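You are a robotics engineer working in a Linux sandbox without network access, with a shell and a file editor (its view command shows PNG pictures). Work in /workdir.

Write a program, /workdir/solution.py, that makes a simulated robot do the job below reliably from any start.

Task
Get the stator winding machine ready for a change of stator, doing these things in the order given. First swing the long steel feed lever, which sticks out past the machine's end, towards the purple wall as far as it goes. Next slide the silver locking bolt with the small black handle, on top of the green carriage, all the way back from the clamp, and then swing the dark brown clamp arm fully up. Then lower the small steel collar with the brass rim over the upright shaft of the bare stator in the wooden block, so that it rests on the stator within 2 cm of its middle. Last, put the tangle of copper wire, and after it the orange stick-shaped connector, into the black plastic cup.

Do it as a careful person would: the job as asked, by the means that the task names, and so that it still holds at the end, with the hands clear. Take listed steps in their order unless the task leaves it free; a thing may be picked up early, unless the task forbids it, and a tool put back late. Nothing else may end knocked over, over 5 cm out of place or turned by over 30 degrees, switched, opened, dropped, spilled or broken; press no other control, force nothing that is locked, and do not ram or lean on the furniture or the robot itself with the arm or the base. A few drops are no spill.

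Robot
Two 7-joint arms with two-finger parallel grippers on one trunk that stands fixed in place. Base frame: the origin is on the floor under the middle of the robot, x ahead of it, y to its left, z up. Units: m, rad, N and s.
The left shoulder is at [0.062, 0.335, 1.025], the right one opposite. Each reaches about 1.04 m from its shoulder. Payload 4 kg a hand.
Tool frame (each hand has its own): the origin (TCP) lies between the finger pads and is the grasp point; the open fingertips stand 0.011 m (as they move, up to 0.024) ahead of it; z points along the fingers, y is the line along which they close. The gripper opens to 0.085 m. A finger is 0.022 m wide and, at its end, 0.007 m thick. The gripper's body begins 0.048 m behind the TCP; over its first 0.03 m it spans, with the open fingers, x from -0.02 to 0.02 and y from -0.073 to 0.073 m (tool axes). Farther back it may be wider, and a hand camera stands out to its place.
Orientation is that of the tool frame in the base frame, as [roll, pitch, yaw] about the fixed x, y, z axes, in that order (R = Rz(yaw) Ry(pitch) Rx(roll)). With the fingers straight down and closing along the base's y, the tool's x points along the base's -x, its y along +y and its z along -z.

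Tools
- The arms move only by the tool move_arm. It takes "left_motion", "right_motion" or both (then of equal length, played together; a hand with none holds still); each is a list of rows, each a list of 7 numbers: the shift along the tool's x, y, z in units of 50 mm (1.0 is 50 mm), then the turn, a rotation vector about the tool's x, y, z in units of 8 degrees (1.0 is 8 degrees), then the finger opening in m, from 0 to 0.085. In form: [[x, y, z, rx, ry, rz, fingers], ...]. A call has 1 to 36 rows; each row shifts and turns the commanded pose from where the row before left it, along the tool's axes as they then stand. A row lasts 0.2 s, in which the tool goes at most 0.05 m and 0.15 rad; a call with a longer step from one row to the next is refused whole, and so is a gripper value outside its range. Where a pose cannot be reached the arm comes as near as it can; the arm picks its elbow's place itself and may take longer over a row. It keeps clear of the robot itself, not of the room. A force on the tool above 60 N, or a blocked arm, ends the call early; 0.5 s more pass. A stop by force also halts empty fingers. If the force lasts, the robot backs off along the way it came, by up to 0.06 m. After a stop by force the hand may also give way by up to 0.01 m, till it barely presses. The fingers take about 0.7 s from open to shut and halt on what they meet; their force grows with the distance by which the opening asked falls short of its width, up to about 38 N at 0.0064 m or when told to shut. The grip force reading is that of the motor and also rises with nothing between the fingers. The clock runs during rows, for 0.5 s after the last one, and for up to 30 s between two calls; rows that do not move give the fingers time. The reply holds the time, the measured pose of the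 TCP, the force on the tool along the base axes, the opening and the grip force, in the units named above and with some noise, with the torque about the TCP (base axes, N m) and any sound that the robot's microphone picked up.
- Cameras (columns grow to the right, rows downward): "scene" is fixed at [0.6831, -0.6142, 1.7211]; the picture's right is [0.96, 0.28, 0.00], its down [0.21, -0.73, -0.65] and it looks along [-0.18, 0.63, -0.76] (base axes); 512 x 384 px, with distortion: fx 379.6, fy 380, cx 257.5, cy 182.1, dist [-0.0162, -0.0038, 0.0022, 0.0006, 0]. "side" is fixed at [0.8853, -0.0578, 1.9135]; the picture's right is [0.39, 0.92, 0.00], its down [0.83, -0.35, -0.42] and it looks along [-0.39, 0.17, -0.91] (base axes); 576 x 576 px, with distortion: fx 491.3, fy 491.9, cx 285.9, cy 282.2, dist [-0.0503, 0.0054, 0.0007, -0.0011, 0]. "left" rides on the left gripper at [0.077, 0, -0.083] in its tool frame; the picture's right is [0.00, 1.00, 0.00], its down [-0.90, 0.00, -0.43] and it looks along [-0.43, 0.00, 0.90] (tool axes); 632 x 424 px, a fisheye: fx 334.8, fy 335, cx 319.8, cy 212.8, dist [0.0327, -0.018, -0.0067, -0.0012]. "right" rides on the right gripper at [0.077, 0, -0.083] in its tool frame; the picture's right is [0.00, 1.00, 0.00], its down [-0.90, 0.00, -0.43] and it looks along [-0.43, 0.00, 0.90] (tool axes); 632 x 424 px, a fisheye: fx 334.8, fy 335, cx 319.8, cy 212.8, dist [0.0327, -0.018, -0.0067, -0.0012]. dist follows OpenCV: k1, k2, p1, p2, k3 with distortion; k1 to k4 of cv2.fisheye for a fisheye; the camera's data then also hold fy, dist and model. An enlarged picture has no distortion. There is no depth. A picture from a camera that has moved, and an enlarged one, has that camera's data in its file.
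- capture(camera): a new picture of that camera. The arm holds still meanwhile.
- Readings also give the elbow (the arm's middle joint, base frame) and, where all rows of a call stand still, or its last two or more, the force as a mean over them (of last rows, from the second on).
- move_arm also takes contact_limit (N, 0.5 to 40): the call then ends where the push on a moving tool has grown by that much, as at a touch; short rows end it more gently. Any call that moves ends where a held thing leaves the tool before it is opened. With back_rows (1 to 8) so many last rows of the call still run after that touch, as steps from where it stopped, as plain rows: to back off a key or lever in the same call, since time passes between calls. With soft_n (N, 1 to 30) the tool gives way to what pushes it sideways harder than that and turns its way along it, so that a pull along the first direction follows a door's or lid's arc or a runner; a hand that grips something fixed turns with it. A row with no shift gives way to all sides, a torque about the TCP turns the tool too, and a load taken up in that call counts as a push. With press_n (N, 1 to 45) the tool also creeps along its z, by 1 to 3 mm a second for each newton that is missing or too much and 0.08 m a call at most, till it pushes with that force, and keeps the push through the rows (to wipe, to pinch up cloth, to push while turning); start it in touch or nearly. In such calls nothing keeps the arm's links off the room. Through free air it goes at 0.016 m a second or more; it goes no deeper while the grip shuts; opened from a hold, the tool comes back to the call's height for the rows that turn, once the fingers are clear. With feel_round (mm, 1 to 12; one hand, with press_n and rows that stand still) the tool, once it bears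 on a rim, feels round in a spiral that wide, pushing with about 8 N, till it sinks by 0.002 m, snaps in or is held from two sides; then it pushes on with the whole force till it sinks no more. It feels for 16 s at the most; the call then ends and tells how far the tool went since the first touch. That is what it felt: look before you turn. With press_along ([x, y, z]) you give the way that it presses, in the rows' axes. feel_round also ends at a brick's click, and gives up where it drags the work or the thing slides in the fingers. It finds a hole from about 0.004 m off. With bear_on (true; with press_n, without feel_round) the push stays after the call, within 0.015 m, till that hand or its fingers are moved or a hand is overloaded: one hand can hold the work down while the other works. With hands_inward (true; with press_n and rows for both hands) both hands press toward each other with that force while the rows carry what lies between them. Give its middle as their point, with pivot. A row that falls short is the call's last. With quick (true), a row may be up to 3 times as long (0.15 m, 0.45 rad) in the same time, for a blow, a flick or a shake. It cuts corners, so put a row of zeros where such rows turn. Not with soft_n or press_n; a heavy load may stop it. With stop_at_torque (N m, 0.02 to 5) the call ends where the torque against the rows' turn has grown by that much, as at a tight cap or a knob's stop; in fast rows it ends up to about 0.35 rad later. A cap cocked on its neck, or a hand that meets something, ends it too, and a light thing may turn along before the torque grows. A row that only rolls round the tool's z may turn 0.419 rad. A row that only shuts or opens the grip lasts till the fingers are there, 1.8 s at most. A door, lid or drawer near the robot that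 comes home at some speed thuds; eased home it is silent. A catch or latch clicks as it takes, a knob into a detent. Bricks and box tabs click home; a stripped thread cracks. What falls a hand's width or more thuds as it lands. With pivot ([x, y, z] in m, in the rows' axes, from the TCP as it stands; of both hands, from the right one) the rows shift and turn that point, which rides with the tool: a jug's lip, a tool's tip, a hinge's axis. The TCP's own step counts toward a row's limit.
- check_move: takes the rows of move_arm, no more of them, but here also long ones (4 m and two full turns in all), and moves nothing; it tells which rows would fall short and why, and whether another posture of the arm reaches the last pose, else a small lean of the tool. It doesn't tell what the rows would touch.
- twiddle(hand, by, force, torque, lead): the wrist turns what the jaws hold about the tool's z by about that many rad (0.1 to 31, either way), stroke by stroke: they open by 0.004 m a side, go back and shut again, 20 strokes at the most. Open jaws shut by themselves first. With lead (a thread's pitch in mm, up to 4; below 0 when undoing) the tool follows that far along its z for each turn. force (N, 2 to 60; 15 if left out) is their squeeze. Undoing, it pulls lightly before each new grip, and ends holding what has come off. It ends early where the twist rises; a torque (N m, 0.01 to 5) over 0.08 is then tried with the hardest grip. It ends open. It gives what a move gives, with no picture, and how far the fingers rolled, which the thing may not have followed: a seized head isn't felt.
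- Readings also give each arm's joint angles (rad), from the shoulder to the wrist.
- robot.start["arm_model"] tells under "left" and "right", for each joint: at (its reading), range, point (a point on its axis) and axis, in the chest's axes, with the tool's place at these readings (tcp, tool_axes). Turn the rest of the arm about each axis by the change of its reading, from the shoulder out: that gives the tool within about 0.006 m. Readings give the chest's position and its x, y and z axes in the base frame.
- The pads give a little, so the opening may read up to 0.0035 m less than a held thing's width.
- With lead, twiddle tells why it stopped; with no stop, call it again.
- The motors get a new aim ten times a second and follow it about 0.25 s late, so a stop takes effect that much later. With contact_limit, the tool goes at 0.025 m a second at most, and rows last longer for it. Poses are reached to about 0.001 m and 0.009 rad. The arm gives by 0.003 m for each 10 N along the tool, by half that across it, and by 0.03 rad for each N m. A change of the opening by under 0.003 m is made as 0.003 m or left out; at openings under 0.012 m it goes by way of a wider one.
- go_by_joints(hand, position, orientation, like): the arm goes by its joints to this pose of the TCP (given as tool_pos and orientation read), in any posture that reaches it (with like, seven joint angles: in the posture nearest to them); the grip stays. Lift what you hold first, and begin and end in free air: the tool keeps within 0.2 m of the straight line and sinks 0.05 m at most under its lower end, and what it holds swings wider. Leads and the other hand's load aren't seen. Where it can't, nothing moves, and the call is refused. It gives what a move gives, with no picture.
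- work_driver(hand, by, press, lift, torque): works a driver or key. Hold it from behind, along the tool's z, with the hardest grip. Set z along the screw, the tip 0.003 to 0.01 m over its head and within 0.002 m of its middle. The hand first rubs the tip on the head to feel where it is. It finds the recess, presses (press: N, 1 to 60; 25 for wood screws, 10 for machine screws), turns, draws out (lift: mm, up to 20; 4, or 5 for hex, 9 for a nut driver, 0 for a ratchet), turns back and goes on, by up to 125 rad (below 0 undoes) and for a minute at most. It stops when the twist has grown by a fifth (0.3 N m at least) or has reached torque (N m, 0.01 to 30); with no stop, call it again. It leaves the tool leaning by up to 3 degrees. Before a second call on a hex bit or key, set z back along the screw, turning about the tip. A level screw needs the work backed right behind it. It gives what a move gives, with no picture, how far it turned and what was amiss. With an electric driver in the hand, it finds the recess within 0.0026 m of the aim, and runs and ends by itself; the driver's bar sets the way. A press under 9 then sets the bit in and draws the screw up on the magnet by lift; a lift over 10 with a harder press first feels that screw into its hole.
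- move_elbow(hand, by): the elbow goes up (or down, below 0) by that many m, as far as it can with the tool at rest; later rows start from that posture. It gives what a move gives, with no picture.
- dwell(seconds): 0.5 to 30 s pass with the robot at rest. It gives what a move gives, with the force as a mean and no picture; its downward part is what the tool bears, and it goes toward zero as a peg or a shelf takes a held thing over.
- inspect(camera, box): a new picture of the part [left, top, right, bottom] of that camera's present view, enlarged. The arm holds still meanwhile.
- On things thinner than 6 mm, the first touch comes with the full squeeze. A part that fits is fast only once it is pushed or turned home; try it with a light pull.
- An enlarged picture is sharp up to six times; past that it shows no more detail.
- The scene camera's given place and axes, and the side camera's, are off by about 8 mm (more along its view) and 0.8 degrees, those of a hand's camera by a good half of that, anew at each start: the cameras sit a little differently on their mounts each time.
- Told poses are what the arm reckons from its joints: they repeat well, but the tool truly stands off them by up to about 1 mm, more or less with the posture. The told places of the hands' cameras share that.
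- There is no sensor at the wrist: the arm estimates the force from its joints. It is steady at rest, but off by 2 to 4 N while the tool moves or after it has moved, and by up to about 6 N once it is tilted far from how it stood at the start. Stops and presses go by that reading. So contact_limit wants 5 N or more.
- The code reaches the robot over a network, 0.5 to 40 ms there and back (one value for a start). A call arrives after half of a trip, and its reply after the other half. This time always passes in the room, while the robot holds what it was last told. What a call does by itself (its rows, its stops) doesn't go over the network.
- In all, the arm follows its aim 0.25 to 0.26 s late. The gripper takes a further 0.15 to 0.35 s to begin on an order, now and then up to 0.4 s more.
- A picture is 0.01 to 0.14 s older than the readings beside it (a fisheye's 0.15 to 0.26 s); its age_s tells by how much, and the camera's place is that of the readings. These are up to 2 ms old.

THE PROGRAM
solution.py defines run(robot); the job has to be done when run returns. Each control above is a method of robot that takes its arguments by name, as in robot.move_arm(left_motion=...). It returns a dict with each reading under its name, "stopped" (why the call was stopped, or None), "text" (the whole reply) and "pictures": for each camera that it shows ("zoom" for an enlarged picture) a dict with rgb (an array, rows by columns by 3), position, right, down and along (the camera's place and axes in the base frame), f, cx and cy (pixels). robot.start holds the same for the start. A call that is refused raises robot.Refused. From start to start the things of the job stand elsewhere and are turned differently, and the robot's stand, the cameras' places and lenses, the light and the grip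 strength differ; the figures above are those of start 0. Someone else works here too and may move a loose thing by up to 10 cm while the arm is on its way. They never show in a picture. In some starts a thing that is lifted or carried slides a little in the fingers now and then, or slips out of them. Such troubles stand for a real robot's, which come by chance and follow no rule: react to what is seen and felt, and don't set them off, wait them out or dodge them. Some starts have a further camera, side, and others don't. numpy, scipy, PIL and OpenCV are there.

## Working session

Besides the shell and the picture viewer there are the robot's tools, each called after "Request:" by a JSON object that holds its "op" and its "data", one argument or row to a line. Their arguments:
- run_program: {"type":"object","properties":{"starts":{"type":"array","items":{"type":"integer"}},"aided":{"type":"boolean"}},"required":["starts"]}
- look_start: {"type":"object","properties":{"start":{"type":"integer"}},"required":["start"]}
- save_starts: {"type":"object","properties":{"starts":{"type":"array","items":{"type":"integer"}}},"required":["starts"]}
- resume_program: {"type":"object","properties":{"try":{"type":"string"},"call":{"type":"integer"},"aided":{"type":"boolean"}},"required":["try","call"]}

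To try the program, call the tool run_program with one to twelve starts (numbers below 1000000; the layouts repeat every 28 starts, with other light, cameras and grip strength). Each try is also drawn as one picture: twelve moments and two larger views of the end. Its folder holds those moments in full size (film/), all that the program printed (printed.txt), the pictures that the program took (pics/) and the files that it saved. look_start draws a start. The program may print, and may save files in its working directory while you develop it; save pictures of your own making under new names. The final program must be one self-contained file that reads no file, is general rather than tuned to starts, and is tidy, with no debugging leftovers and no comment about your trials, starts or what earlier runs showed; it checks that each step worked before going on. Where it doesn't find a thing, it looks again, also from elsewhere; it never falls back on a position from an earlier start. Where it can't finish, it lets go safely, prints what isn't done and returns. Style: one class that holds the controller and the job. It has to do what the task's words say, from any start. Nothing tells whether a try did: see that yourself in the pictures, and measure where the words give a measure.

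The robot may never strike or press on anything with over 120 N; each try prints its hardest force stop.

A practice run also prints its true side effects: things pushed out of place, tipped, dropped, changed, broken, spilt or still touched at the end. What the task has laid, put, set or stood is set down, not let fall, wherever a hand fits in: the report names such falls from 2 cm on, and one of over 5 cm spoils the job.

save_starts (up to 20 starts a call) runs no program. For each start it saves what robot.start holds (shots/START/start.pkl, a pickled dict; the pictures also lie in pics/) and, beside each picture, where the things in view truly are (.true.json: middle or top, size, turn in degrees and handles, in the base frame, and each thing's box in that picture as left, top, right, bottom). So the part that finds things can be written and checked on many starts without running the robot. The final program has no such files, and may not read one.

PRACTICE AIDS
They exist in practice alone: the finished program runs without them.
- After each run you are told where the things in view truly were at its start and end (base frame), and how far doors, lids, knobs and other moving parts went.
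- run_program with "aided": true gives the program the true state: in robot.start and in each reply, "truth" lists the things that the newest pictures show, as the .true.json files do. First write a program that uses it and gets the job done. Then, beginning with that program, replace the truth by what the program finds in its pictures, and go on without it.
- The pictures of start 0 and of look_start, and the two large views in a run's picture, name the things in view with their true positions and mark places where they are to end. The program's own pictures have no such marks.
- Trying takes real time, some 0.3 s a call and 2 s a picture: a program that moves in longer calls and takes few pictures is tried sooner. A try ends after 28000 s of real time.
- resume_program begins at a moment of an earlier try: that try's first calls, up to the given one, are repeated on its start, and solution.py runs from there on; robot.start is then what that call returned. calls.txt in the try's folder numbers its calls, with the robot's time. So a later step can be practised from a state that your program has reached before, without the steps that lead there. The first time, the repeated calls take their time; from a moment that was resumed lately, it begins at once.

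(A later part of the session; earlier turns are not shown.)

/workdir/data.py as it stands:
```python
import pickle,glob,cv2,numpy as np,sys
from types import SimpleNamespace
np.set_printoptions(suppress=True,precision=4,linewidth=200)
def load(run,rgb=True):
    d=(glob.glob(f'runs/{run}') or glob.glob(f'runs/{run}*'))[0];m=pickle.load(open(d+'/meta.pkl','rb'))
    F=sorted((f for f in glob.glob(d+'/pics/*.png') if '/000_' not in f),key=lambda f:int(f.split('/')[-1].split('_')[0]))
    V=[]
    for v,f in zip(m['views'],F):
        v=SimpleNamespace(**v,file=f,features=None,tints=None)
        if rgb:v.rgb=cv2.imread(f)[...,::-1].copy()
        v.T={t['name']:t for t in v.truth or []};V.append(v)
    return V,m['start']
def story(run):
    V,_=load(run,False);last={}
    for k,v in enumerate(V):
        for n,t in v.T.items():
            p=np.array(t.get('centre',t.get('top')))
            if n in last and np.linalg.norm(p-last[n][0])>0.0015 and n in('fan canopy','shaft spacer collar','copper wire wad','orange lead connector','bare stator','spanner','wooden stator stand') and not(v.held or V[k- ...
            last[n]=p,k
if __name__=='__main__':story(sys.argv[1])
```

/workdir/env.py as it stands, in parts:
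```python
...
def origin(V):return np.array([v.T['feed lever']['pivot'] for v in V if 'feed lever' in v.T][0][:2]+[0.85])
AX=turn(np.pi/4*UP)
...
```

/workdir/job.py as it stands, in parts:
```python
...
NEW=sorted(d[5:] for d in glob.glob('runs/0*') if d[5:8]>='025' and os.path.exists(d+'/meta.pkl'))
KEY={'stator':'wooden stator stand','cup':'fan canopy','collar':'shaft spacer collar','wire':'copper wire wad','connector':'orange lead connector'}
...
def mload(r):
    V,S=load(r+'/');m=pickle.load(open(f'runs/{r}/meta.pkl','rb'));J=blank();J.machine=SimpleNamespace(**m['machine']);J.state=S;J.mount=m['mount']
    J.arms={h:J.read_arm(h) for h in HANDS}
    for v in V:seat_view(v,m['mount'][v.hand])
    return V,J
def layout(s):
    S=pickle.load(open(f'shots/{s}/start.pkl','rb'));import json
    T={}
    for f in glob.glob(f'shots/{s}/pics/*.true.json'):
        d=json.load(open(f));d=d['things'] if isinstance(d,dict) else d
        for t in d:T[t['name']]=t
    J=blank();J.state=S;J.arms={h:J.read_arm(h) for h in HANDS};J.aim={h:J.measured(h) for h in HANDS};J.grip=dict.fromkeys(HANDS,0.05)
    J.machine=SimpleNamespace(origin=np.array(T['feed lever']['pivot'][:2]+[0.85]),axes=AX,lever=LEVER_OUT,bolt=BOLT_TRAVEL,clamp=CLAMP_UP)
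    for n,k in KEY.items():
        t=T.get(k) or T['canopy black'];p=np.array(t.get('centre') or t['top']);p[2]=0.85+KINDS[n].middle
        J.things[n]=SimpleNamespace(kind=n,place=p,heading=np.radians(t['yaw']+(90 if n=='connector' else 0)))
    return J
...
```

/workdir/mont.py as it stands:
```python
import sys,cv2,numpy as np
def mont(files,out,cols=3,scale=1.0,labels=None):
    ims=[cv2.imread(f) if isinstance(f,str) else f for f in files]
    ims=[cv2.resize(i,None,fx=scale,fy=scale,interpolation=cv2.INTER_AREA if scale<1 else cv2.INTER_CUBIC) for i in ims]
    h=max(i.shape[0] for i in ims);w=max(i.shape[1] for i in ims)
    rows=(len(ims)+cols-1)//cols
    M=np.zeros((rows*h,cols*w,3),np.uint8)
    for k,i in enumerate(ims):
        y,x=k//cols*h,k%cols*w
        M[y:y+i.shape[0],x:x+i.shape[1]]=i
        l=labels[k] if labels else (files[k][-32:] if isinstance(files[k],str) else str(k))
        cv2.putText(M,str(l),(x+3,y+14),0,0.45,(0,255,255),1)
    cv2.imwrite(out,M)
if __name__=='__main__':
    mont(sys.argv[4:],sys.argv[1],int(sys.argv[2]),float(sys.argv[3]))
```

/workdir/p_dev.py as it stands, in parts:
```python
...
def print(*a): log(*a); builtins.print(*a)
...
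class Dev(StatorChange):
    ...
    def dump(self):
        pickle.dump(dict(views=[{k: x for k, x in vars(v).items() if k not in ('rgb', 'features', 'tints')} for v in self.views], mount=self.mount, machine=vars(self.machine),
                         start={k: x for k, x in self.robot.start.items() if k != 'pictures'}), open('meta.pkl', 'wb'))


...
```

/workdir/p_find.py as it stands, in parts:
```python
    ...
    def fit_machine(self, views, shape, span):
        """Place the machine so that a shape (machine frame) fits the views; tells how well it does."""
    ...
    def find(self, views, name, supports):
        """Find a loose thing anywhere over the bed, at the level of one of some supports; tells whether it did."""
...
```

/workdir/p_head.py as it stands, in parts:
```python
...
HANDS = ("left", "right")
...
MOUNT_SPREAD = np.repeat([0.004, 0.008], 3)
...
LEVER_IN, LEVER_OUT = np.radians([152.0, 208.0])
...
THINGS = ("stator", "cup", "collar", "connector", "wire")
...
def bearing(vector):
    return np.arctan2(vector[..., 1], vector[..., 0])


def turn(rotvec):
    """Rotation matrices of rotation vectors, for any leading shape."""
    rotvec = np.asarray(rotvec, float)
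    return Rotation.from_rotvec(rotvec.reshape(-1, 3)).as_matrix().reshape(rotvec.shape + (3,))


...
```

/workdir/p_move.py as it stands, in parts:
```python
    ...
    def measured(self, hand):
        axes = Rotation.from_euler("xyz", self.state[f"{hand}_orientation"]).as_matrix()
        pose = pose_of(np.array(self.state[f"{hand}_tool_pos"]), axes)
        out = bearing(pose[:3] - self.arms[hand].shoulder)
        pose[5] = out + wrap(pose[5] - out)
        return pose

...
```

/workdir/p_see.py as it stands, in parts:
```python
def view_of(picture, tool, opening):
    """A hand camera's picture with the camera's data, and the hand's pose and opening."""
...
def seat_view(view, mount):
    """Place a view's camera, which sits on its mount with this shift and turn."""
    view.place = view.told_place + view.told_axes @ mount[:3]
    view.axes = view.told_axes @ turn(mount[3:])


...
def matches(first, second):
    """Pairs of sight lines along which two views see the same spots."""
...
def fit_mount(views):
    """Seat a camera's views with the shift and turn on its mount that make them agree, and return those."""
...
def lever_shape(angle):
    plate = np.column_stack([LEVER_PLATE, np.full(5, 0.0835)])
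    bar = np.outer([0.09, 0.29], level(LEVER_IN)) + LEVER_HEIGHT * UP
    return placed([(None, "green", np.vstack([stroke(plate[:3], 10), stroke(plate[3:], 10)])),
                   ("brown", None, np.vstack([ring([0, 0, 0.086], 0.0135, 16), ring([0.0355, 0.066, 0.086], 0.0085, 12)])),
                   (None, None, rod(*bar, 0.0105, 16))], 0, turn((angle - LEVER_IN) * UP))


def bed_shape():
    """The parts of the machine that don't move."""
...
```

View /workdir/v/a.png

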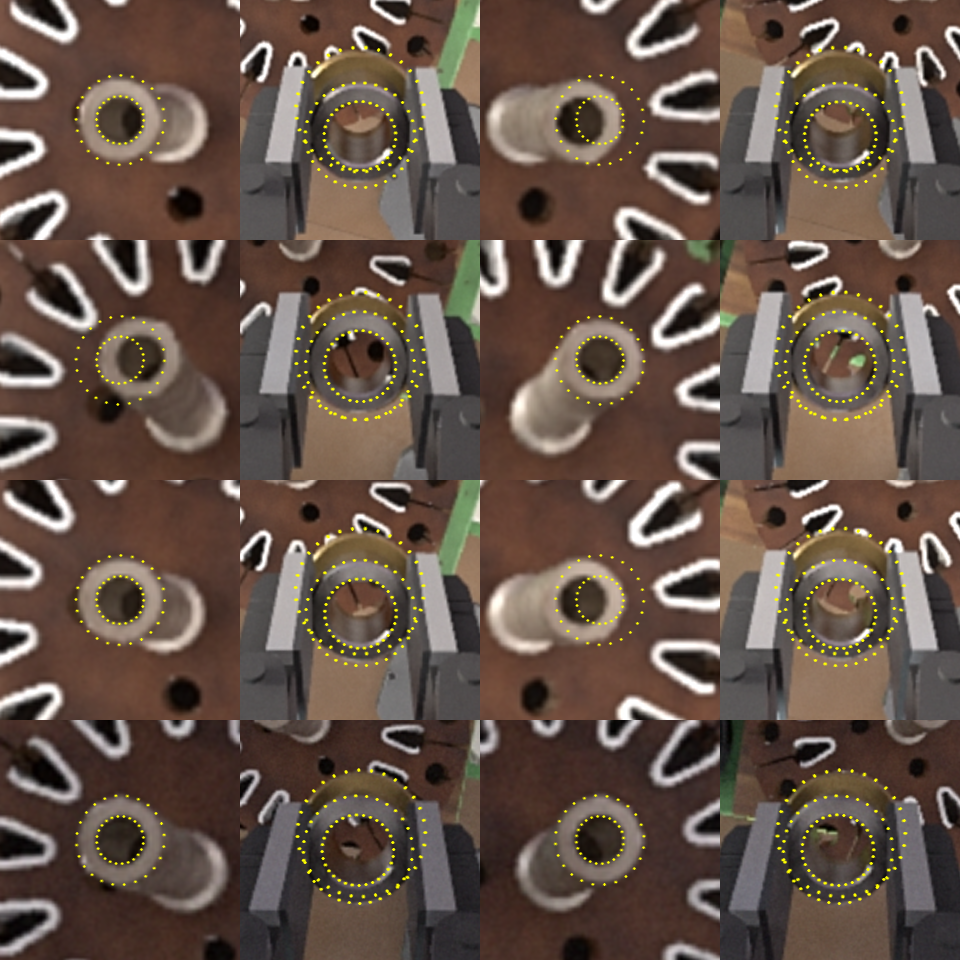

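```bash
cd /workdir && grep "^\*" runs/037_start66/log.txt | head -24 | cut -c1-190; cat > t41.py <<'E'
from job import *
import sys
for r in NEW:
    if r[:3] not in sys.argv[1:]:continue
    V,J=mload(r);o=''
    for h in HANDS:
        W=[v for v in V if v.hand==h and 'survey' in v.tag[:2]]
        n=[len(matches(a,b)[0]) for a,b in itertools.combinations(W,2)]
        A=[v for v in V if v.hand==h and not v.held][:24]
        m=J.mount[h].copy();m2=fit_mount(A)
        o+=f' | {h[0]} n{sum(n):4d} {(m*1e3).round(1)} d{((m2-m)*1e3).round(1)}'
    print(r[9:],o)
E
python3 t41.py 037 029
```

```text
* guess_machine  0.5819919   (array([ 0.755, -0.12 ,  0.85 ]), np.float64(44.5))
* fit_machine  0.3529   (array([ 0.7527, -0.1162,  0.85  ]), np.float64(45.17))
* read_part lever 2.6529 0.5176  TRUE 56.0 
* find stator True <s[0.6117 0.0326 0.85  ] h45 q1.42> TRUE [0.612, 0.033, 0.9] yaw45.0 tilt0 err[ -0.3  -0.4 -50. ] 
* find cup True <c[0.7045 0.1522 0.85  ] h0 q1.30> TRUE [0.701, 0.156, 0.87] yaw-45.0 tilt0 err[  3.5  -3.8 -20. ] 
* find collar True <c[0.7508 0.0822 0.865 ] h0 q1.83> TRUE [0.751, 0.082, 0.865] yaw-24.0 tilt0 err[-0.2  0.2  0. ] 
* find connector True <c[ 0.6481 -0.1279  0.8565] h45 q1.80> TRUE [0.644, -0.132, 0.856] yaw-45.0 tilt90 err[4.1 4.1 0.5] 
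* find wire True <w[0.7531 0.2408 0.8555] h123 q1.40> TRUE [0.754, 0.245, 0.855] yaw-45.0 tilt0 err[-0.9 -4.2  0.5] 
* straddle lever True   
* read_part lever 3.6303 0.6555  TRUE -0.0 
* read_part bolt 0.0000 0.4381  TRUE 0.055 
* fit_machine  0.1843   (array([ 0.7522, -0.1172,  0.85  ]), np.float64(44.19))
* straddle bolt True   
* read_part bolt 0.0550 0.5113  TRUE -0.0 
* straddle clamp True   
* read_part clamp 0.0698 0.2477  TRUE -0.0 
* straddle clamp True   
* read_part clamp 1.2479 0.3749  TRUE 58.8 
* straddle clamp True   
* read_part clamp 2.1642 0.3174  TRUE 115.0 
* plan_take collar <left [0.749, 0.087, 0.887, 0.125, -0.403, -1.269] o0.036 gap7.0 c2.4 lift [0. 0. 0.]>   
* fit_thing collar <c[0.7508 0.0795 0.865 ] h0 q1.74>   
* confirm collar True  TRUE [0.751, 0.082, 0.865] yaw-24.0 tilt0 err[-0.2 -2.5  0. ] 
* watch collar True   
Still running in the background as job /tmp/bash_jobs.1000/00dd4518d395 (pid 10383).
```

```bash
tail -n 24 /tmp/bash_jobs.1000/00dd4518d395/stdout
```

```text
40  | l n1413 [  0.3   3.6   7.1 -10.5 -12.5   6.7] d[-1.8  1.3  1.8  3.1  4.3 -7.7] | r n1677 [ 2.2  0.9  2.3 -2.   4.6 -1.9] d[ 0.5 -0.2  0.  -0.7 -0.8 -1.1]
41  | l n1850 [ 1.4 -2.8  4.8 11.2  4.4 -2.7] d[ 0.2  0.  -2.5 -1.4 -1.6  6.8] | r n1574 [-0.7  0.2  4.5 -2.7  0.  -6.4] d[ 0.1 -0.4  2.7  0.3 -0.8  3.4]
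42  | l n1106 [ 0.   0.7 -0.5 -1.2  1.5  3.6] d[ 1.5  1.6 -1.6  3.  -3.  -2.7] | r n1755 [-0.7  0.6 -5.9 -6.5 -1.6 10.1] d[ 0.  -0.2  2.8  0.2  0.2 -0.5]
43  | l n1359 [-1.5 -1.2  2.5 -2.7 -1.9 -6.7] d[-1.2  0.1 -1.5 -1.   4.2 -8.2] | r n1691 [-0.2  0.4  2.2 -4.2  0.  -2.9] d[ 0.4 -0.9  2.4 -1.1 -1.   0.4]
44  | l n1610 [ 0.5  0.  -2.3 -4.2 -8.4 -2.3] d[ 0.3  0.8 -1.6  1.3 -0.8  2.7] | r n1703 [  0.1   5.    2.5 -13.2  -0.2   5.1] d[-0.6  0.4  3.3  2.2  1.2  0.9]
45  | l n1674 [-0.   2.2 -0.1 -9.4  1.1  5.8] d[ -0.5   1.9  -6.1   1.2   2.6 -11.3] | r n1568 [-2.1 -0.2  1.  -6.1 11.  -3.6] d[-0.1  0.5 -4.  -0.3 -0.1  1.6]
46  | l n1571 [  2.8  -0.2  -0.4   1.   -1.1 -11. ] d[ 0.1  0.3 -2.  -0.1 -0.9  2.7] | r n1320 [ -1.5  -0.2  -2.5 -13.5  -0.4  -7.9] d[-0.2  1.2 -4.5  1.3 -0.5  4.7]
47  | l n1406 [ 0.8  1.3  0.2 -7.7 -3.9 13.7] d[  0.4   2.    2.4   6.1   2.6 -17.1] | r n1818 [ 1.8 -2.4  5.6  1.8  5.8 -3.4] d[ 0.6 -0.6  0.7 -1.5 -1.7  1.4]
48  | l n1726 [-2.  -1.7  0.6 -6.   0.6  4.4] d[-1.2 -0.7 -0.  -0.7  2.1  4.7] | r n1941 [-0.5  2.4 -1.6 -2.3 -8.8  0.9] d[-0.4  0.2  2.9  1.5  0.7  1.4]
49  | l n1603 [-0.3 -2.4  2.1  0.5  5.6  1.5] d[-0.2  0.2 -7.2 -2.5  1.1 -1.4] | r n1608 [-3.9 -0.6  5.3 -1.4 -3.8 -9.4] d[-0.4 -0.5 -0.1 -1.4  0.3  2.4]
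50  | l n1379 [  0.8   3.   -5.7 -11.6  -2.    6.2] d[ 1.9  3.   0.9  7.  -3.3 -1.4] | r n1689 [ 1.1  0.9 -9.  -3.2 -1.  -0.9] d[ 0.2  0.6 -2.9  0.2 -0.5  0.5]
51  | l n1747 [ 0.1  2.4 -3.2 -2.7 -0.1  8.1] d[ 0.2  0.5  1.5  2.4  0.4 -3.1] | r n1702 [ -1.6  -4.8  -0.1  -0.3  16.5 -12.7] d[-0.5 -1.2  1.9 -2.5  0.5  4. ]
58  | l n1334 [ -0.4   1.   -0.4 -10.8  -1.8   2.8] d[-1.6 -0.3 -0.7 -1.5  4.  -4.9] | r n1649 [ 0.4 -1.2  4.3 -5.5 -9.6 -9.9] d[ 0.1 -0.1  0.2 -0.1 -0.6  1.4]
60  | l n1457 [3.1 0.2 2.4 4.8 2.4 8.8] d[ 1.9 -0.4  4.6  0.9 -6.1  3.9] | r n1554 [ 0.2  1.8 -1.6 -1.6  0.9 -8.7] d[-0.1 -0.2 -0.  -0.4 -0.5  3.9]
61  | l n1872 [ -1.6  -2.3  -2.3  -9.1  -0.5 -10.5] d[ 0.1 -0.3  4.   2.  -1.7 12.6] | r n1532 [-0.1 -0.2  1.6  3.2 -0.3 -4.4] d[ 0.3  0.1  1.8  0.7 -0.9 -0.2]
62  | l n1556 [-3.8 -2.7  3.3 -0.4 -3.9 -5. ] d[-1.   0.2 -1.3  0.3  1.9  2.6] | r n1614 [ 1.2 -0.3 -2.3 -5.3  9.6 -1.1] d[ 0.4 -0.6  2.9 -0.3 -0.4 -1.6]
65  | l n1424 [-4.5  5.5  3.2  0.9  0.5 -4.3] d[-0.1  0.3  3.3  2.2  0.6  0.4] | r n1936 [ 3.5  2.9 -2.8 -8.9 -5.1 -2.2] d[ 0.5  0.7 -3.5 -0.  -0.8 -1. ]
66  | l n1430 [ 0.3 -3.3  6.2 -2.4  2.8 -2.3] d[ -1.1   1.6 -10.8  -0.7   3.3  -4.9] | r n1509 [ 4.4 -0.4 -6.4 -1.8  2.  -3.3] d[-0.1 -0.3 -1.7 -1.2  0.1  3. ]
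67  | l n1495 [-1.1 -1.1 -0.8 -1.5 -3.  -3.5] d[-0.3 -0.2  0.7 -0.8 -0.6  5.7] | r n1712 [ 2.  -2.  -6.2  0.1 -1.3  0.3] d[-0.4  0.2  1.   1.   1.4 -2.4]
69  | l n1582 [ 2.4  1.2  0.2 -4.5 -5.4  2.6] d[-0.1 -0.5  4.1  0.3 -0.1  2. ] | r n1730 [ -3.1   0.9  -1.9 -10.   -0.7 -13.4] d[-0.5  0.1  1.5  0.7  0.7  2.3]
70  | l n1635 [ 0.7 -0.6  4.4  1.  -4.4 -6.7] d[-0.9 -0.3 -1.4 -1.1  1.2  3.1] | r n1645 [-2.4  1.5  3.4 -5.2  1.1 -7.7] d[-0.5  0.1  2.7  1.3  1.2 -0.2]
74  | l n1666 [-3.  -3.8 -1.4 -6.6 -0.2  1.4] d[ 0.1 -0.2 -0.4 -0.5 -0.3  2.5] | r n1362 [  4.3   1.    5.7 -16.5  11.    2.5] d[ 1.7  2.9 -4.5  3.3 -2.9  0.7]
78  | l n1385 [  0.4  -1.3  -0.7 -10.1   3.1   5.6] d[ 2.4  2.1 -0.2  3.8 -3.8 -5.8] | r n1802 [ 1.2 -0.7 -3.4 -5.2  1.8 -7.9] d[ 0.3  0.5 -1.6  0.4 -0.7 -0.2]
79  | l n1629 [-0.4  5.9  4.4  0.2  4.9  2. ] d[-0.6  0.8 -2.9  0.4  2.3 -3.3] | r n1665 [ 3.2  1.   7.1 10.2 -3.6 -2.6] d[ 0.2 -0.3  1.1 -0.5 -0.6 -0.9]
```

```bash
cd /workdir && cat > t42.py <<'E'
# cache matches of all unheld views (+ start picture) of runs
from job import *
import sys,json,multiprocessing as mp
cv2.setNumThreads(1)
def one(r):
    f=f'runs/{r}/pairs.pkl'
    if os.path.exists(f):return
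    V,J=mload(r);out={}
    for h in HANDS:
        p=json.load(open(f'runs/{r}/pics/000_{h}.json')) if os.path.exists(f'runs/{r}/pics/000_{h}.json') else json.load(open(glob.glob(f'shots/{r[9:]}/pics/*_{h}.json')[0]))
        p['rgb']=cv2.imread((glob.glob(f'runs/{r}/pics/000_{h}.png') or glob.glob(f'shots/{r[9:]}/pics/*_{h}.png'))[0])[...,::-1].copy()
        v0=view_of(p,J.measured(h),0.085);v0.tag=['start'];seat_view(v0,J.mount[h])
        A=[v0]+[v for v in V if v.hand==h][:21]
        P=[(i,j,*matches(A[i],A[j])) for i,j in itertools.combinations(range(len(A)),2) if np.linalg.norm(A[i].place-A[j].place)>0.02]
        out[h]=([SimpleNamespace(told_place=v.told_place,told_axes=v.told_axes,tag=v.tag) for v in A],P)
    pickle.dump(out,open(f,'wb'))
if __name__=='__main__':
    with mp.Pool(2) as P:P.map(one,[r for r in NEW if r[:3] in sys.argv[1:]],1)
E
ls runs/037_start66/pics | head -5; ls shots | tr '\n' ' '; ls shots/0/pics; cat shots/0/pics/*left.json | head -c 600
```

```text
000_left.json
000_left.png
000_right.json
000_right.png
000_scene.json
0 1 10 11 12 13 14 15 16 17 18 19 2 20 21 22 23 24 25 26 27 28 29 3 30 31 32 33 34 35 36 37 38 39 4 5 6 7 8 9 000_left.json
000_left.png
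000_left.true.json
000_right.json
000_right.png
000_right.true.json
000_scene.json
000_scene.png
000_scene.true.json
000_side.json
000_side.png
000_side.true.json
{"position": [0.2553, 0.1771, 1.2603], "right": [-0.0026, 1.0, 0.0004], "down": [0.9027, 0.0022, 0.4302], "along": [0.4302, 0.0015, -0.9027], "f": 334.8, "cx": 319.8, "cy": 212.8, "fy": 335.0, "dist": [0.0327, -0.018, -0.0067, -0.0012], "model": "fisheye", "age_s": 0.237}
```

```bash
cd /workdir && export OMP_NUM_THREADS=1 OPENBLAS_NUM_THREADS=1 && time python3 t42.py 037 029
```

```text
real	6m10.596s
user	11m41.823s
sys	0m25.387s
```

```bash
cd /workdir && cat > t43.py <<'E'
from job import *
import sys
def fitm(A,P,keep,spread=MOUNT_SPREAD,sig=0.003,end=0.0018,cov=False):
    P=[p for p in P if p[0] in keep and p[1] in keep and len(p[2])]
    I=np.concatenate([[p[0]]*len(p[2]) for p in P]);K=np.concatenate([[p[1]]*len(p[2]) for p in P]);a=np.vstack([p[2] for p in P]);b=np.vstack([p[3] for p in P])
    TP=np.array([v.told_place for v in A]);TA=np.array([v.told_axes for v in A])
    def misses(m):
        pl=TP+TA@m[:3];ax=TA@turn(m[3:]);base=pl[K]-pl[I];r=np.einsum('nij,nj->ni',ax[I],a);q=np.einsum('nij,nj->ni',ax[K],b)
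        x,y=np.cross(base,r),np.cross(base,q);return (x*q).sum(1)/np.sqrt((x**2+y**2).sum(1))
    m=np.zeros(6)
    for scale in np.geomspace(0.012,end,12):
        e=misses(m);S=np.array([(misses(m+1e-5*s)-e)/1e-5 for s in np.eye(6)]);W=S/(1+(e/scale)**2)/sig**2
        H=W@S.T+np.diag(spread**-2);m=m-np.linalg.solve(H,W@e+m/spread**2)
    return (m,np.sqrt(np.diag(np.linalg.inv(H))),np.median(np.abs(e))) if cov else m
if __name__=='__main__':
  E={}
  for r in NEW:
    if not os.path.exists(f'runs/{r}/pairs.pkl'):continue
    D=pickle.load(open(f'runs/{r}/pairs.pkl','rb'));o=''
    for h in HANDS:
        A,P=D[h];sv=[k for k,v in enumerate(A) if 'survey' in v.tag[:2]];hd=[k for k,v in enumerate(A) if 'look_at_part' in v.tag]
        T,sd,med=fitm(A,P,range(len(A)),cov=True)
        for n,keep in dict(survey=sv,start=sv+[0],handles=sv+hd,both=sv+hd+[0]).items():E.setdefault((h,n),[]).append(fitm(A,P,keep)-T)
        o+=f' {h[0]} T{(T*1e3).round(1)} sd{(sd*1e3).round(1)} med{med*1e3:.2f}'
    print(r[9:],o)
  for k,e in E.items():print(k,'rms',np.sqrt((np.array(e)**2).mean(0)).round(4)*1e3,'max',np.abs(e).max(0).round(4)*1e3)
E
time python3 t43.py
```

```text
40  l T[-1.3  5.1  8.9 -6.6 -8.4 -1.8] sd[0.  0.  0.1 0.1 0.1 0.2] med2.89 r T[ 2.8  0.7  1.7 -2.9  4.1 -4.5] sd[0.1 0.1 0.4 0.3 0.2 0.6] med2.73
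41  l T[ 1.7 -2.6  2.3 10.1  2.5  3.6] sd[0.  0.1 0.1 0.1 0.1 0.1] med2.01 r T[-0.5 -0.2  7.2 -2.3 -0.8 -3.1] sd[0.1 0.1 0.3 0.2 0.2 0.5] med3.81
42  l T[ 1.5  2.3 -2.1  2.1 -1.6  1. ] sd[0.  0.  0.1 0.1 0.1 0.2] med2.81 r T[-0.9  0.1 -2.6 -7.  -0.5  8.5] sd[0.1 0.1 0.3 0.3 0.2 0.5] med3.41
43  l T[ -2.8  -1.    1.1  -3.6   2.5 -16. ] sd[0.  0.  0.1 0.1 0.1 0.2] med2.59 r T[ 0.2 -0.3  4.7 -4.8 -1.1 -2.2] sd[0.1 0.1 0.3 0.3 0.3 0.6] med2.23
44  l T[ 0.8  0.9 -3.9 -2.6 -9.3  0.9] sd[0.  0.  0.1 0.1 0.1 0.2] med3.22 r T[ -0.5   5.3   5.9 -10.9   1.    6. ] sd[0.  0.  0.1 0.1 0.1 0.2] med3.13
45  l T[-0.6  4.7 -6.1 -7.   3.8 -5.3] sd[0.  0.1 0.1 0.1 0.1 0.2] med3.08 r T[-2.2  0.3 -3.1 -6.5 11.1 -2.6] sd[0.1 0.1 0.3 0.2 0.2 0.5] med4.14
46  l T[ 3.1  0.1 -2.4  0.9 -2.5 -8. ] sd[0.  0.  0.1 0.1 0.1 0.1] med2.09 r T[ -1.8   1.   -7.  -12.2  -0.6  -3.3] sd[0.1 0.1 0.2 0.2 0.2 0.3] med3.88
47  l T[ 1.1  3.3  2.5 -1.6 -1.4 -3.5] sd[0.  0.  0.1 0.1 0.1 0.2] med2.81 r T[ 2.4 -3.   6.2  0.2  4.3 -1.9] sd[0.1 0.1 0.2 0.2 0.1 0.2] med2.02
48  l T[-3.  -2.6  0.7 -6.9  2.6  9.1] sd[0.  0.1 0.1 0.1 0.1 0.1] med2.14 r T[-1.   2.7  1.2 -0.7 -8.   2.2] sd[0.1 0.1 0.3 0.3 0.2 0.6] med2.49
49  l T[-0.5 -2.1 -5.  -1.7  6.6  0.2] sd[0.  0.  0.1 0.1 0.1 0.2] med1.57 r T[-4.4 -1.   5.2 -2.7 -3.6 -6.4] sd[0.1 0.1 0.2 0.2 0.1 0.3] med3.97
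50  l T[ 2.8  6.  -5.1 -4.2 -5.5  4.2] sd[0.  0.1 0.1 0.2 0.1 0.2] med2.37 r T[  1.3   1.5 -11.9  -3.1  -1.5  -0.7] sd[0.1 0.1 0.3 0.3 0.2 0.6] med2.21
51  l T[ 0.5  2.8 -1.8 -0.7 -0.2  4.9] sd[0.  0.1 0.1 0.1 0.1 0.2] med2.27 r T[-2.1 -6.   2.  -2.6 17.1 -8.4] sd[0.1 0.1 0.3 0.2 0.2 0.5] med4.35
58  l T[ -2.    0.5  -0.8 -12.6   2.5  -2.3] sd[0.1 0.1 0.1 0.2 0.1 0.2] med3.11 r T[  0.6  -1.4   4.4  -5.7 -10.3  -8.4] sd[0.1 0.1 0.2 0.2 0.2 0.4] med3.12
60  l T[ 5.  -0.3  6.7  5.4 -3.8 12.4] sd[0.  0.1 0.1 0.1 0.1 0.2] med2.82 r T[ 0.   1.5 -1.3 -2.5  0.1 -2.9] sd[0.1 0.1 0.3 0.2 0.2 0.5] med3.11
61  l T[-1.4 -2.7  1.6 -7.5 -2.4  1.5] sd[0.  0.1 0.1 0.1 0.1 0.2] med1.63 r T[ 0.3 -0.   3.4  4.  -1.2 -4.8] sd[0.  0.1 0.1 0.2 0.1 0.2] med6.51
62  l T[-4.7 -2.5  2.1 -0.  -2.4 -2.4] sd[0.  0.  0.1 0.1 0.1 0.1] med1.66 r T[ 1.6 -0.7  0.9 -5.   9.1 -2.3] sd[0.1 0.1 0.3 0.3 0.3 0.6] med2.29
65  l T[-4.8  6.   6.5  3.9  1.7 -4.1] sd[0.  0.1 0.1 0.1 0.1 0.2] med2.58 r T[ 4.1  3.4 -6.  -9.2 -6.3 -2.4] sd[0.1 0.1 0.3 0.3 0.2 0.5] med1.76
66  l T[-1.  -1.6 -4.  -2.7  6.  -6.8] sd[0.1 0.1 0.1 0.2 0.1 0.2] med1.64 r T[ 4.5 -0.7 -7.8 -2.7  1.4 -0.1] sd[0.1 0.1 0.2 0.2 0.2 0.4] med5.49
67  l T[-1.8 -1.  -0.2 -1.9 -2.8  2. ] sd[0.  0.  0.1 0.1 0.1 0.2] med2.08 r T[ 1.6 -1.7 -5.1  1.4  0.1 -1.9] sd[0.  0.1 0.1 0.1 0.1 0.2] med2.00
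69  l T[ 2.5  0.7  4.2 -4.1 -6.1  4.4] sd[0.  0.  0.1 0.1 0.1 0.1] med2.53 r T[ -3.8   0.9  -0.1  -9.2   0.1 -10.1] sd[0.1 0.1 0.3 0.3 0.2 0.5] med4.05
70  l T[-0.2 -0.7  3.1  0.3 -3.1 -3.5] sd[0.  0.  0.1 0.1 0.1 0.1] med2.04 r T[-2.7  1.5  6.4 -3.9  1.6 -8.1] sd[0.1 0.1 0.2 0.2 0.2 0.4] med4.01
74  l T[-2.8 -4.  -1.8 -7.  -0.5  3.9] sd[0.  0.  0.1 0.1 0.1 0.1] med1.25 r T[  6.8   4.4   1.6 -11.8   6.    4.3] sd[0.1 0.1 0.2 0.2 0.2 0.3] med4.18
78  l T[ 2.9  1.1 -1.1 -5.7 -1.2 -0.5] sd[0.1 0.1 0.1 0.1 0.1 0.2] med2.77 r T[ 1.5 -0.2 -5.1 -4.8  1.5 -8.1] sd[0.1 0.1 0.2 0.2 0.2 0.4] med3.97
79  l T[-1.   6.9  1.5  0.8  7.3 -1.4] sd[0.  0.1 0.1 0.1 0.1 0.2] med1.59 r T[ 3.4  0.7  8.2  9.7 -4.1 -3.6] sd[0.1 0.1 0.3 0.2 0.2 0.5] med4.76
('left', 'survey') rms [0.8 0.9 3.6 1.6 1.9 5. ] max [ 2.2  2.4 10.5  4.3  5.2 12. ]
('left', 'start') rms [0.4 0.7 1.7 1.3 1.  2.5] max [1.2 1.3 2.8 2.6 2.3 7.3]
('left', 'handles') rms [0.8 0.9 3.6 1.6 1.9 5. ] max [ 2.2  2.4 10.5  4.3  5.2 12. ]
('left', 'both') rms [0.4 0.7 1.7 1.3 1.  2.5] max [1.2 1.3 2.8 2.6 2.3 7.3]
('right', 'survey') rms [0.3 0.6 2.8 0.9 0.7 2.6] max [0.4 2.  8.5 2.  1.3 6.9]
('right', 'start') rms [0.2 0.3 1.6 0.6 0.4 1.2] max [0.4 0.8 3.9 1.2 1.  2.3]
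('right', 'handles') rms [0.3 0.6 2.8 0.9 0.7 2.6] max [0.4 2.  8.5 2.  1.3 6.9]
('right', 'both') rms [0.2 0.3 1.6 0.6 0.4 1.2] max [0.4 0.8 3.9 1.2 1.  2.3]
real	0m29.728s
user	0m28.237s
sys	0m1.616s
```

```bash
cd /workdir && sed -i "s/if 'look_at_part' in v.tag\]/if any(t.startswith('look_at_part') for t in v.tag)]/; s/^    print(r\[9:\],o)/    pass/" t43.py && python3 t43.py
```

```text
('left', 'survey') rms [0.8 0.9 3.6 1.6 1.9 5. ] max [ 2.2  2.4 10.5  4.3  5.2 12. ]
('left', 'start') rms [0.4 0.7 1.7 1.3 1.  2.5] max [1.2 1.3 2.8 2.6 2.3 7.3]
('left', 'handles') rms [0.4 0.5 0.2 1.1 0.8 1. ] max [1.1 1.6 0.6 3.8 2.3 2.5]
('left', 'both') rms [0.3 0.5 0.3 1.1 0.6 0.9] max [0.7 1.6 0.6 3.9 1.4 2.3]
('right', 'survey') rms [0.3 0.6 2.8 0.9 0.7 2.6] max [0.4 2.  8.5 2.  1.3 6.9]
('right', 'start') rms [0.2 0.3 1.6 0.6 0.4 1.2] max [0.4 0.8 3.9 1.2 1.  2.3]
('right', 'handles') rms [0.2 0.2 0.4 0.5 0.4 1.4] max [0.4 0.5 0.8 1.3 1.  4.7]
('right', 'both') rms [0.2 0.1 0.4 0.3 0.3 0.6] max [0.4 0.3 0.9 1.  0.8 1.3]
```

```bash
cd /workdir && cat > t44.py <<'E'
from job import *
from t43 import fitm
import sys,multiprocessing as mp
cv2.setNumThreads(1)
def one(r):
    V,J=mload(r);D=pickle.load(open(f'runs/{r}/pairs.pkl','rb'));T={}
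    S=[v for v in V if 'survey' in v.tag[:2]];H=[v for v in V if any(t.startswith('look_at_part') for t in v.tag)]
    for v in S:T.update(v.T)
    piv=np.array(T['feed lever']['pivot'][:2]);out={}
    def merr():return np.append((J.machine.origin[:2]-piv)@AX[:2,:2]*1e3,(bearing(J.machine.axes[:,0])-np.pi/4)*1e3)
    def things(tag):
        J.things={}
        for n in THINGS:
            J.find(S,n,(0.0,));t=T.get(KEY[n]) or T['canopy black']
            if n in J.things:out[tag,n]=np.append((J.things[n].place-(t.get('centre') or t['top']))[:2]@AX[:2,:2]*1e3,J.things[n].quality)
    out['old','machine']=merr();things('old')
    for h in HANDS:
        A,P=D[h];m=fitm(A,P,[k for k,v in enumerate(A) if k==0 or 'survey' in v.tag[:2] or any(t.startswith('look_at_part') for t in v.tag)])
        for v in V:
            if v.hand==h:seat_view(v,m)
    J.fit_machine(S,bed_shape()+lever_shape(LEVER_IN),1);out['survey','machine']=merr()
    J.fit_machine(S+H,bed_shape(),0);out['all','machine']=merr()
    things('new')
    return out
if __name__=='__main__':
    with mp.Pool(2) as P:R=P.map(one,[r for r in NEW if os.path.exists(f'runs/{r}/pairs.pkl')],1)
    for k in R[0]:
        e=np.array([r[k] for r in R if k in r]);print(k,len(e),'mean',e.mean(0).round(2),'sd',e.std(0).round(2),'maxdev',np.abs(e-e.mean(0)).max(0).round(2),'min',e[:,2].min().round(2))
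E
export OMP_NUM_THREADS=1 OPENBLAS_NUM_THREADS=1; time python3 t44.py
```

```text
('old', 'machine') 24 mean [-0.66 -0.27 -0.43] sd [1.2  1.81 7.37] maxdev [ 2.34  4.15 18.4 ] min -18.83
('old', 'stator') 24 mean [-0.08 -0.08  1.54] sd [1.09 0.88 0.07] maxdev [2.27 2.   0.19] min 1.38
('old', 'cup') 24 mean [-0.45 -0.87  2.08] sd [1.01 1.33 0.29] maxdev [3.32 4.23 0.77] min 1.3
('old', 'collar') 24 mean [-0.22 -0.15  1.74] sd [1.19 0.59 0.13] maxdev [4.18 1.71 0.34] min 1.55
('old', 'connector') 24 mean [ 4.58 -0.26  1.89] sd [1.17 0.83 0.07] maxdev [2.44 1.97 0.15] min 1.74
('old', 'wire') 24 mean [-1.17 -1.64  1.58] sd [1.83 1.27 0.09] maxdev [5.21 2.35 0.21] min 1.4
('survey', 'machine') 24 mean [-0.34 -0.47  1.49] sd [0.77 0.65 1.31] maxdev [1.93 1.3  2.41] min -0.86
('all', 'machine') 24 mean [-0.66 -0.2   0.26] sd [0.88 0.69 1.23] maxdev [2.25 1.39 2.79] min -1.64
('new', 'stator') 24 mean [-0.2   0.2   1.62] sd [0.74 0.66 0.05] maxdev [1.47 1.28 0.15] min 1.47
('new', 'cup') 24 mean [-0.51 -0.45  2.18] sd [0.79 0.6  0.15] maxdev [2.35 1.52 0.49] min 1.69
('new', 'collar') 24 mean [-0.28 -0.1   1.76] sd [0.84 0.72 0.13] maxdev [1.71 1.96 0.31] min 1.58
('new', 'connector') 24 mean [ 4.84 -0.25  1.91] sd [1.01 0.74 0.04] maxdev [2.13 1.8  0.13] min 1.79
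('new', 'wire') 24 mean [-1.33 -1.65  1.6 ] sd [1.31 1.12 0.08] maxdev [3.36 3.03 0.15] min 1.46
real	3m12.545s
user	6m5.304s
sys	0m4.595s
```

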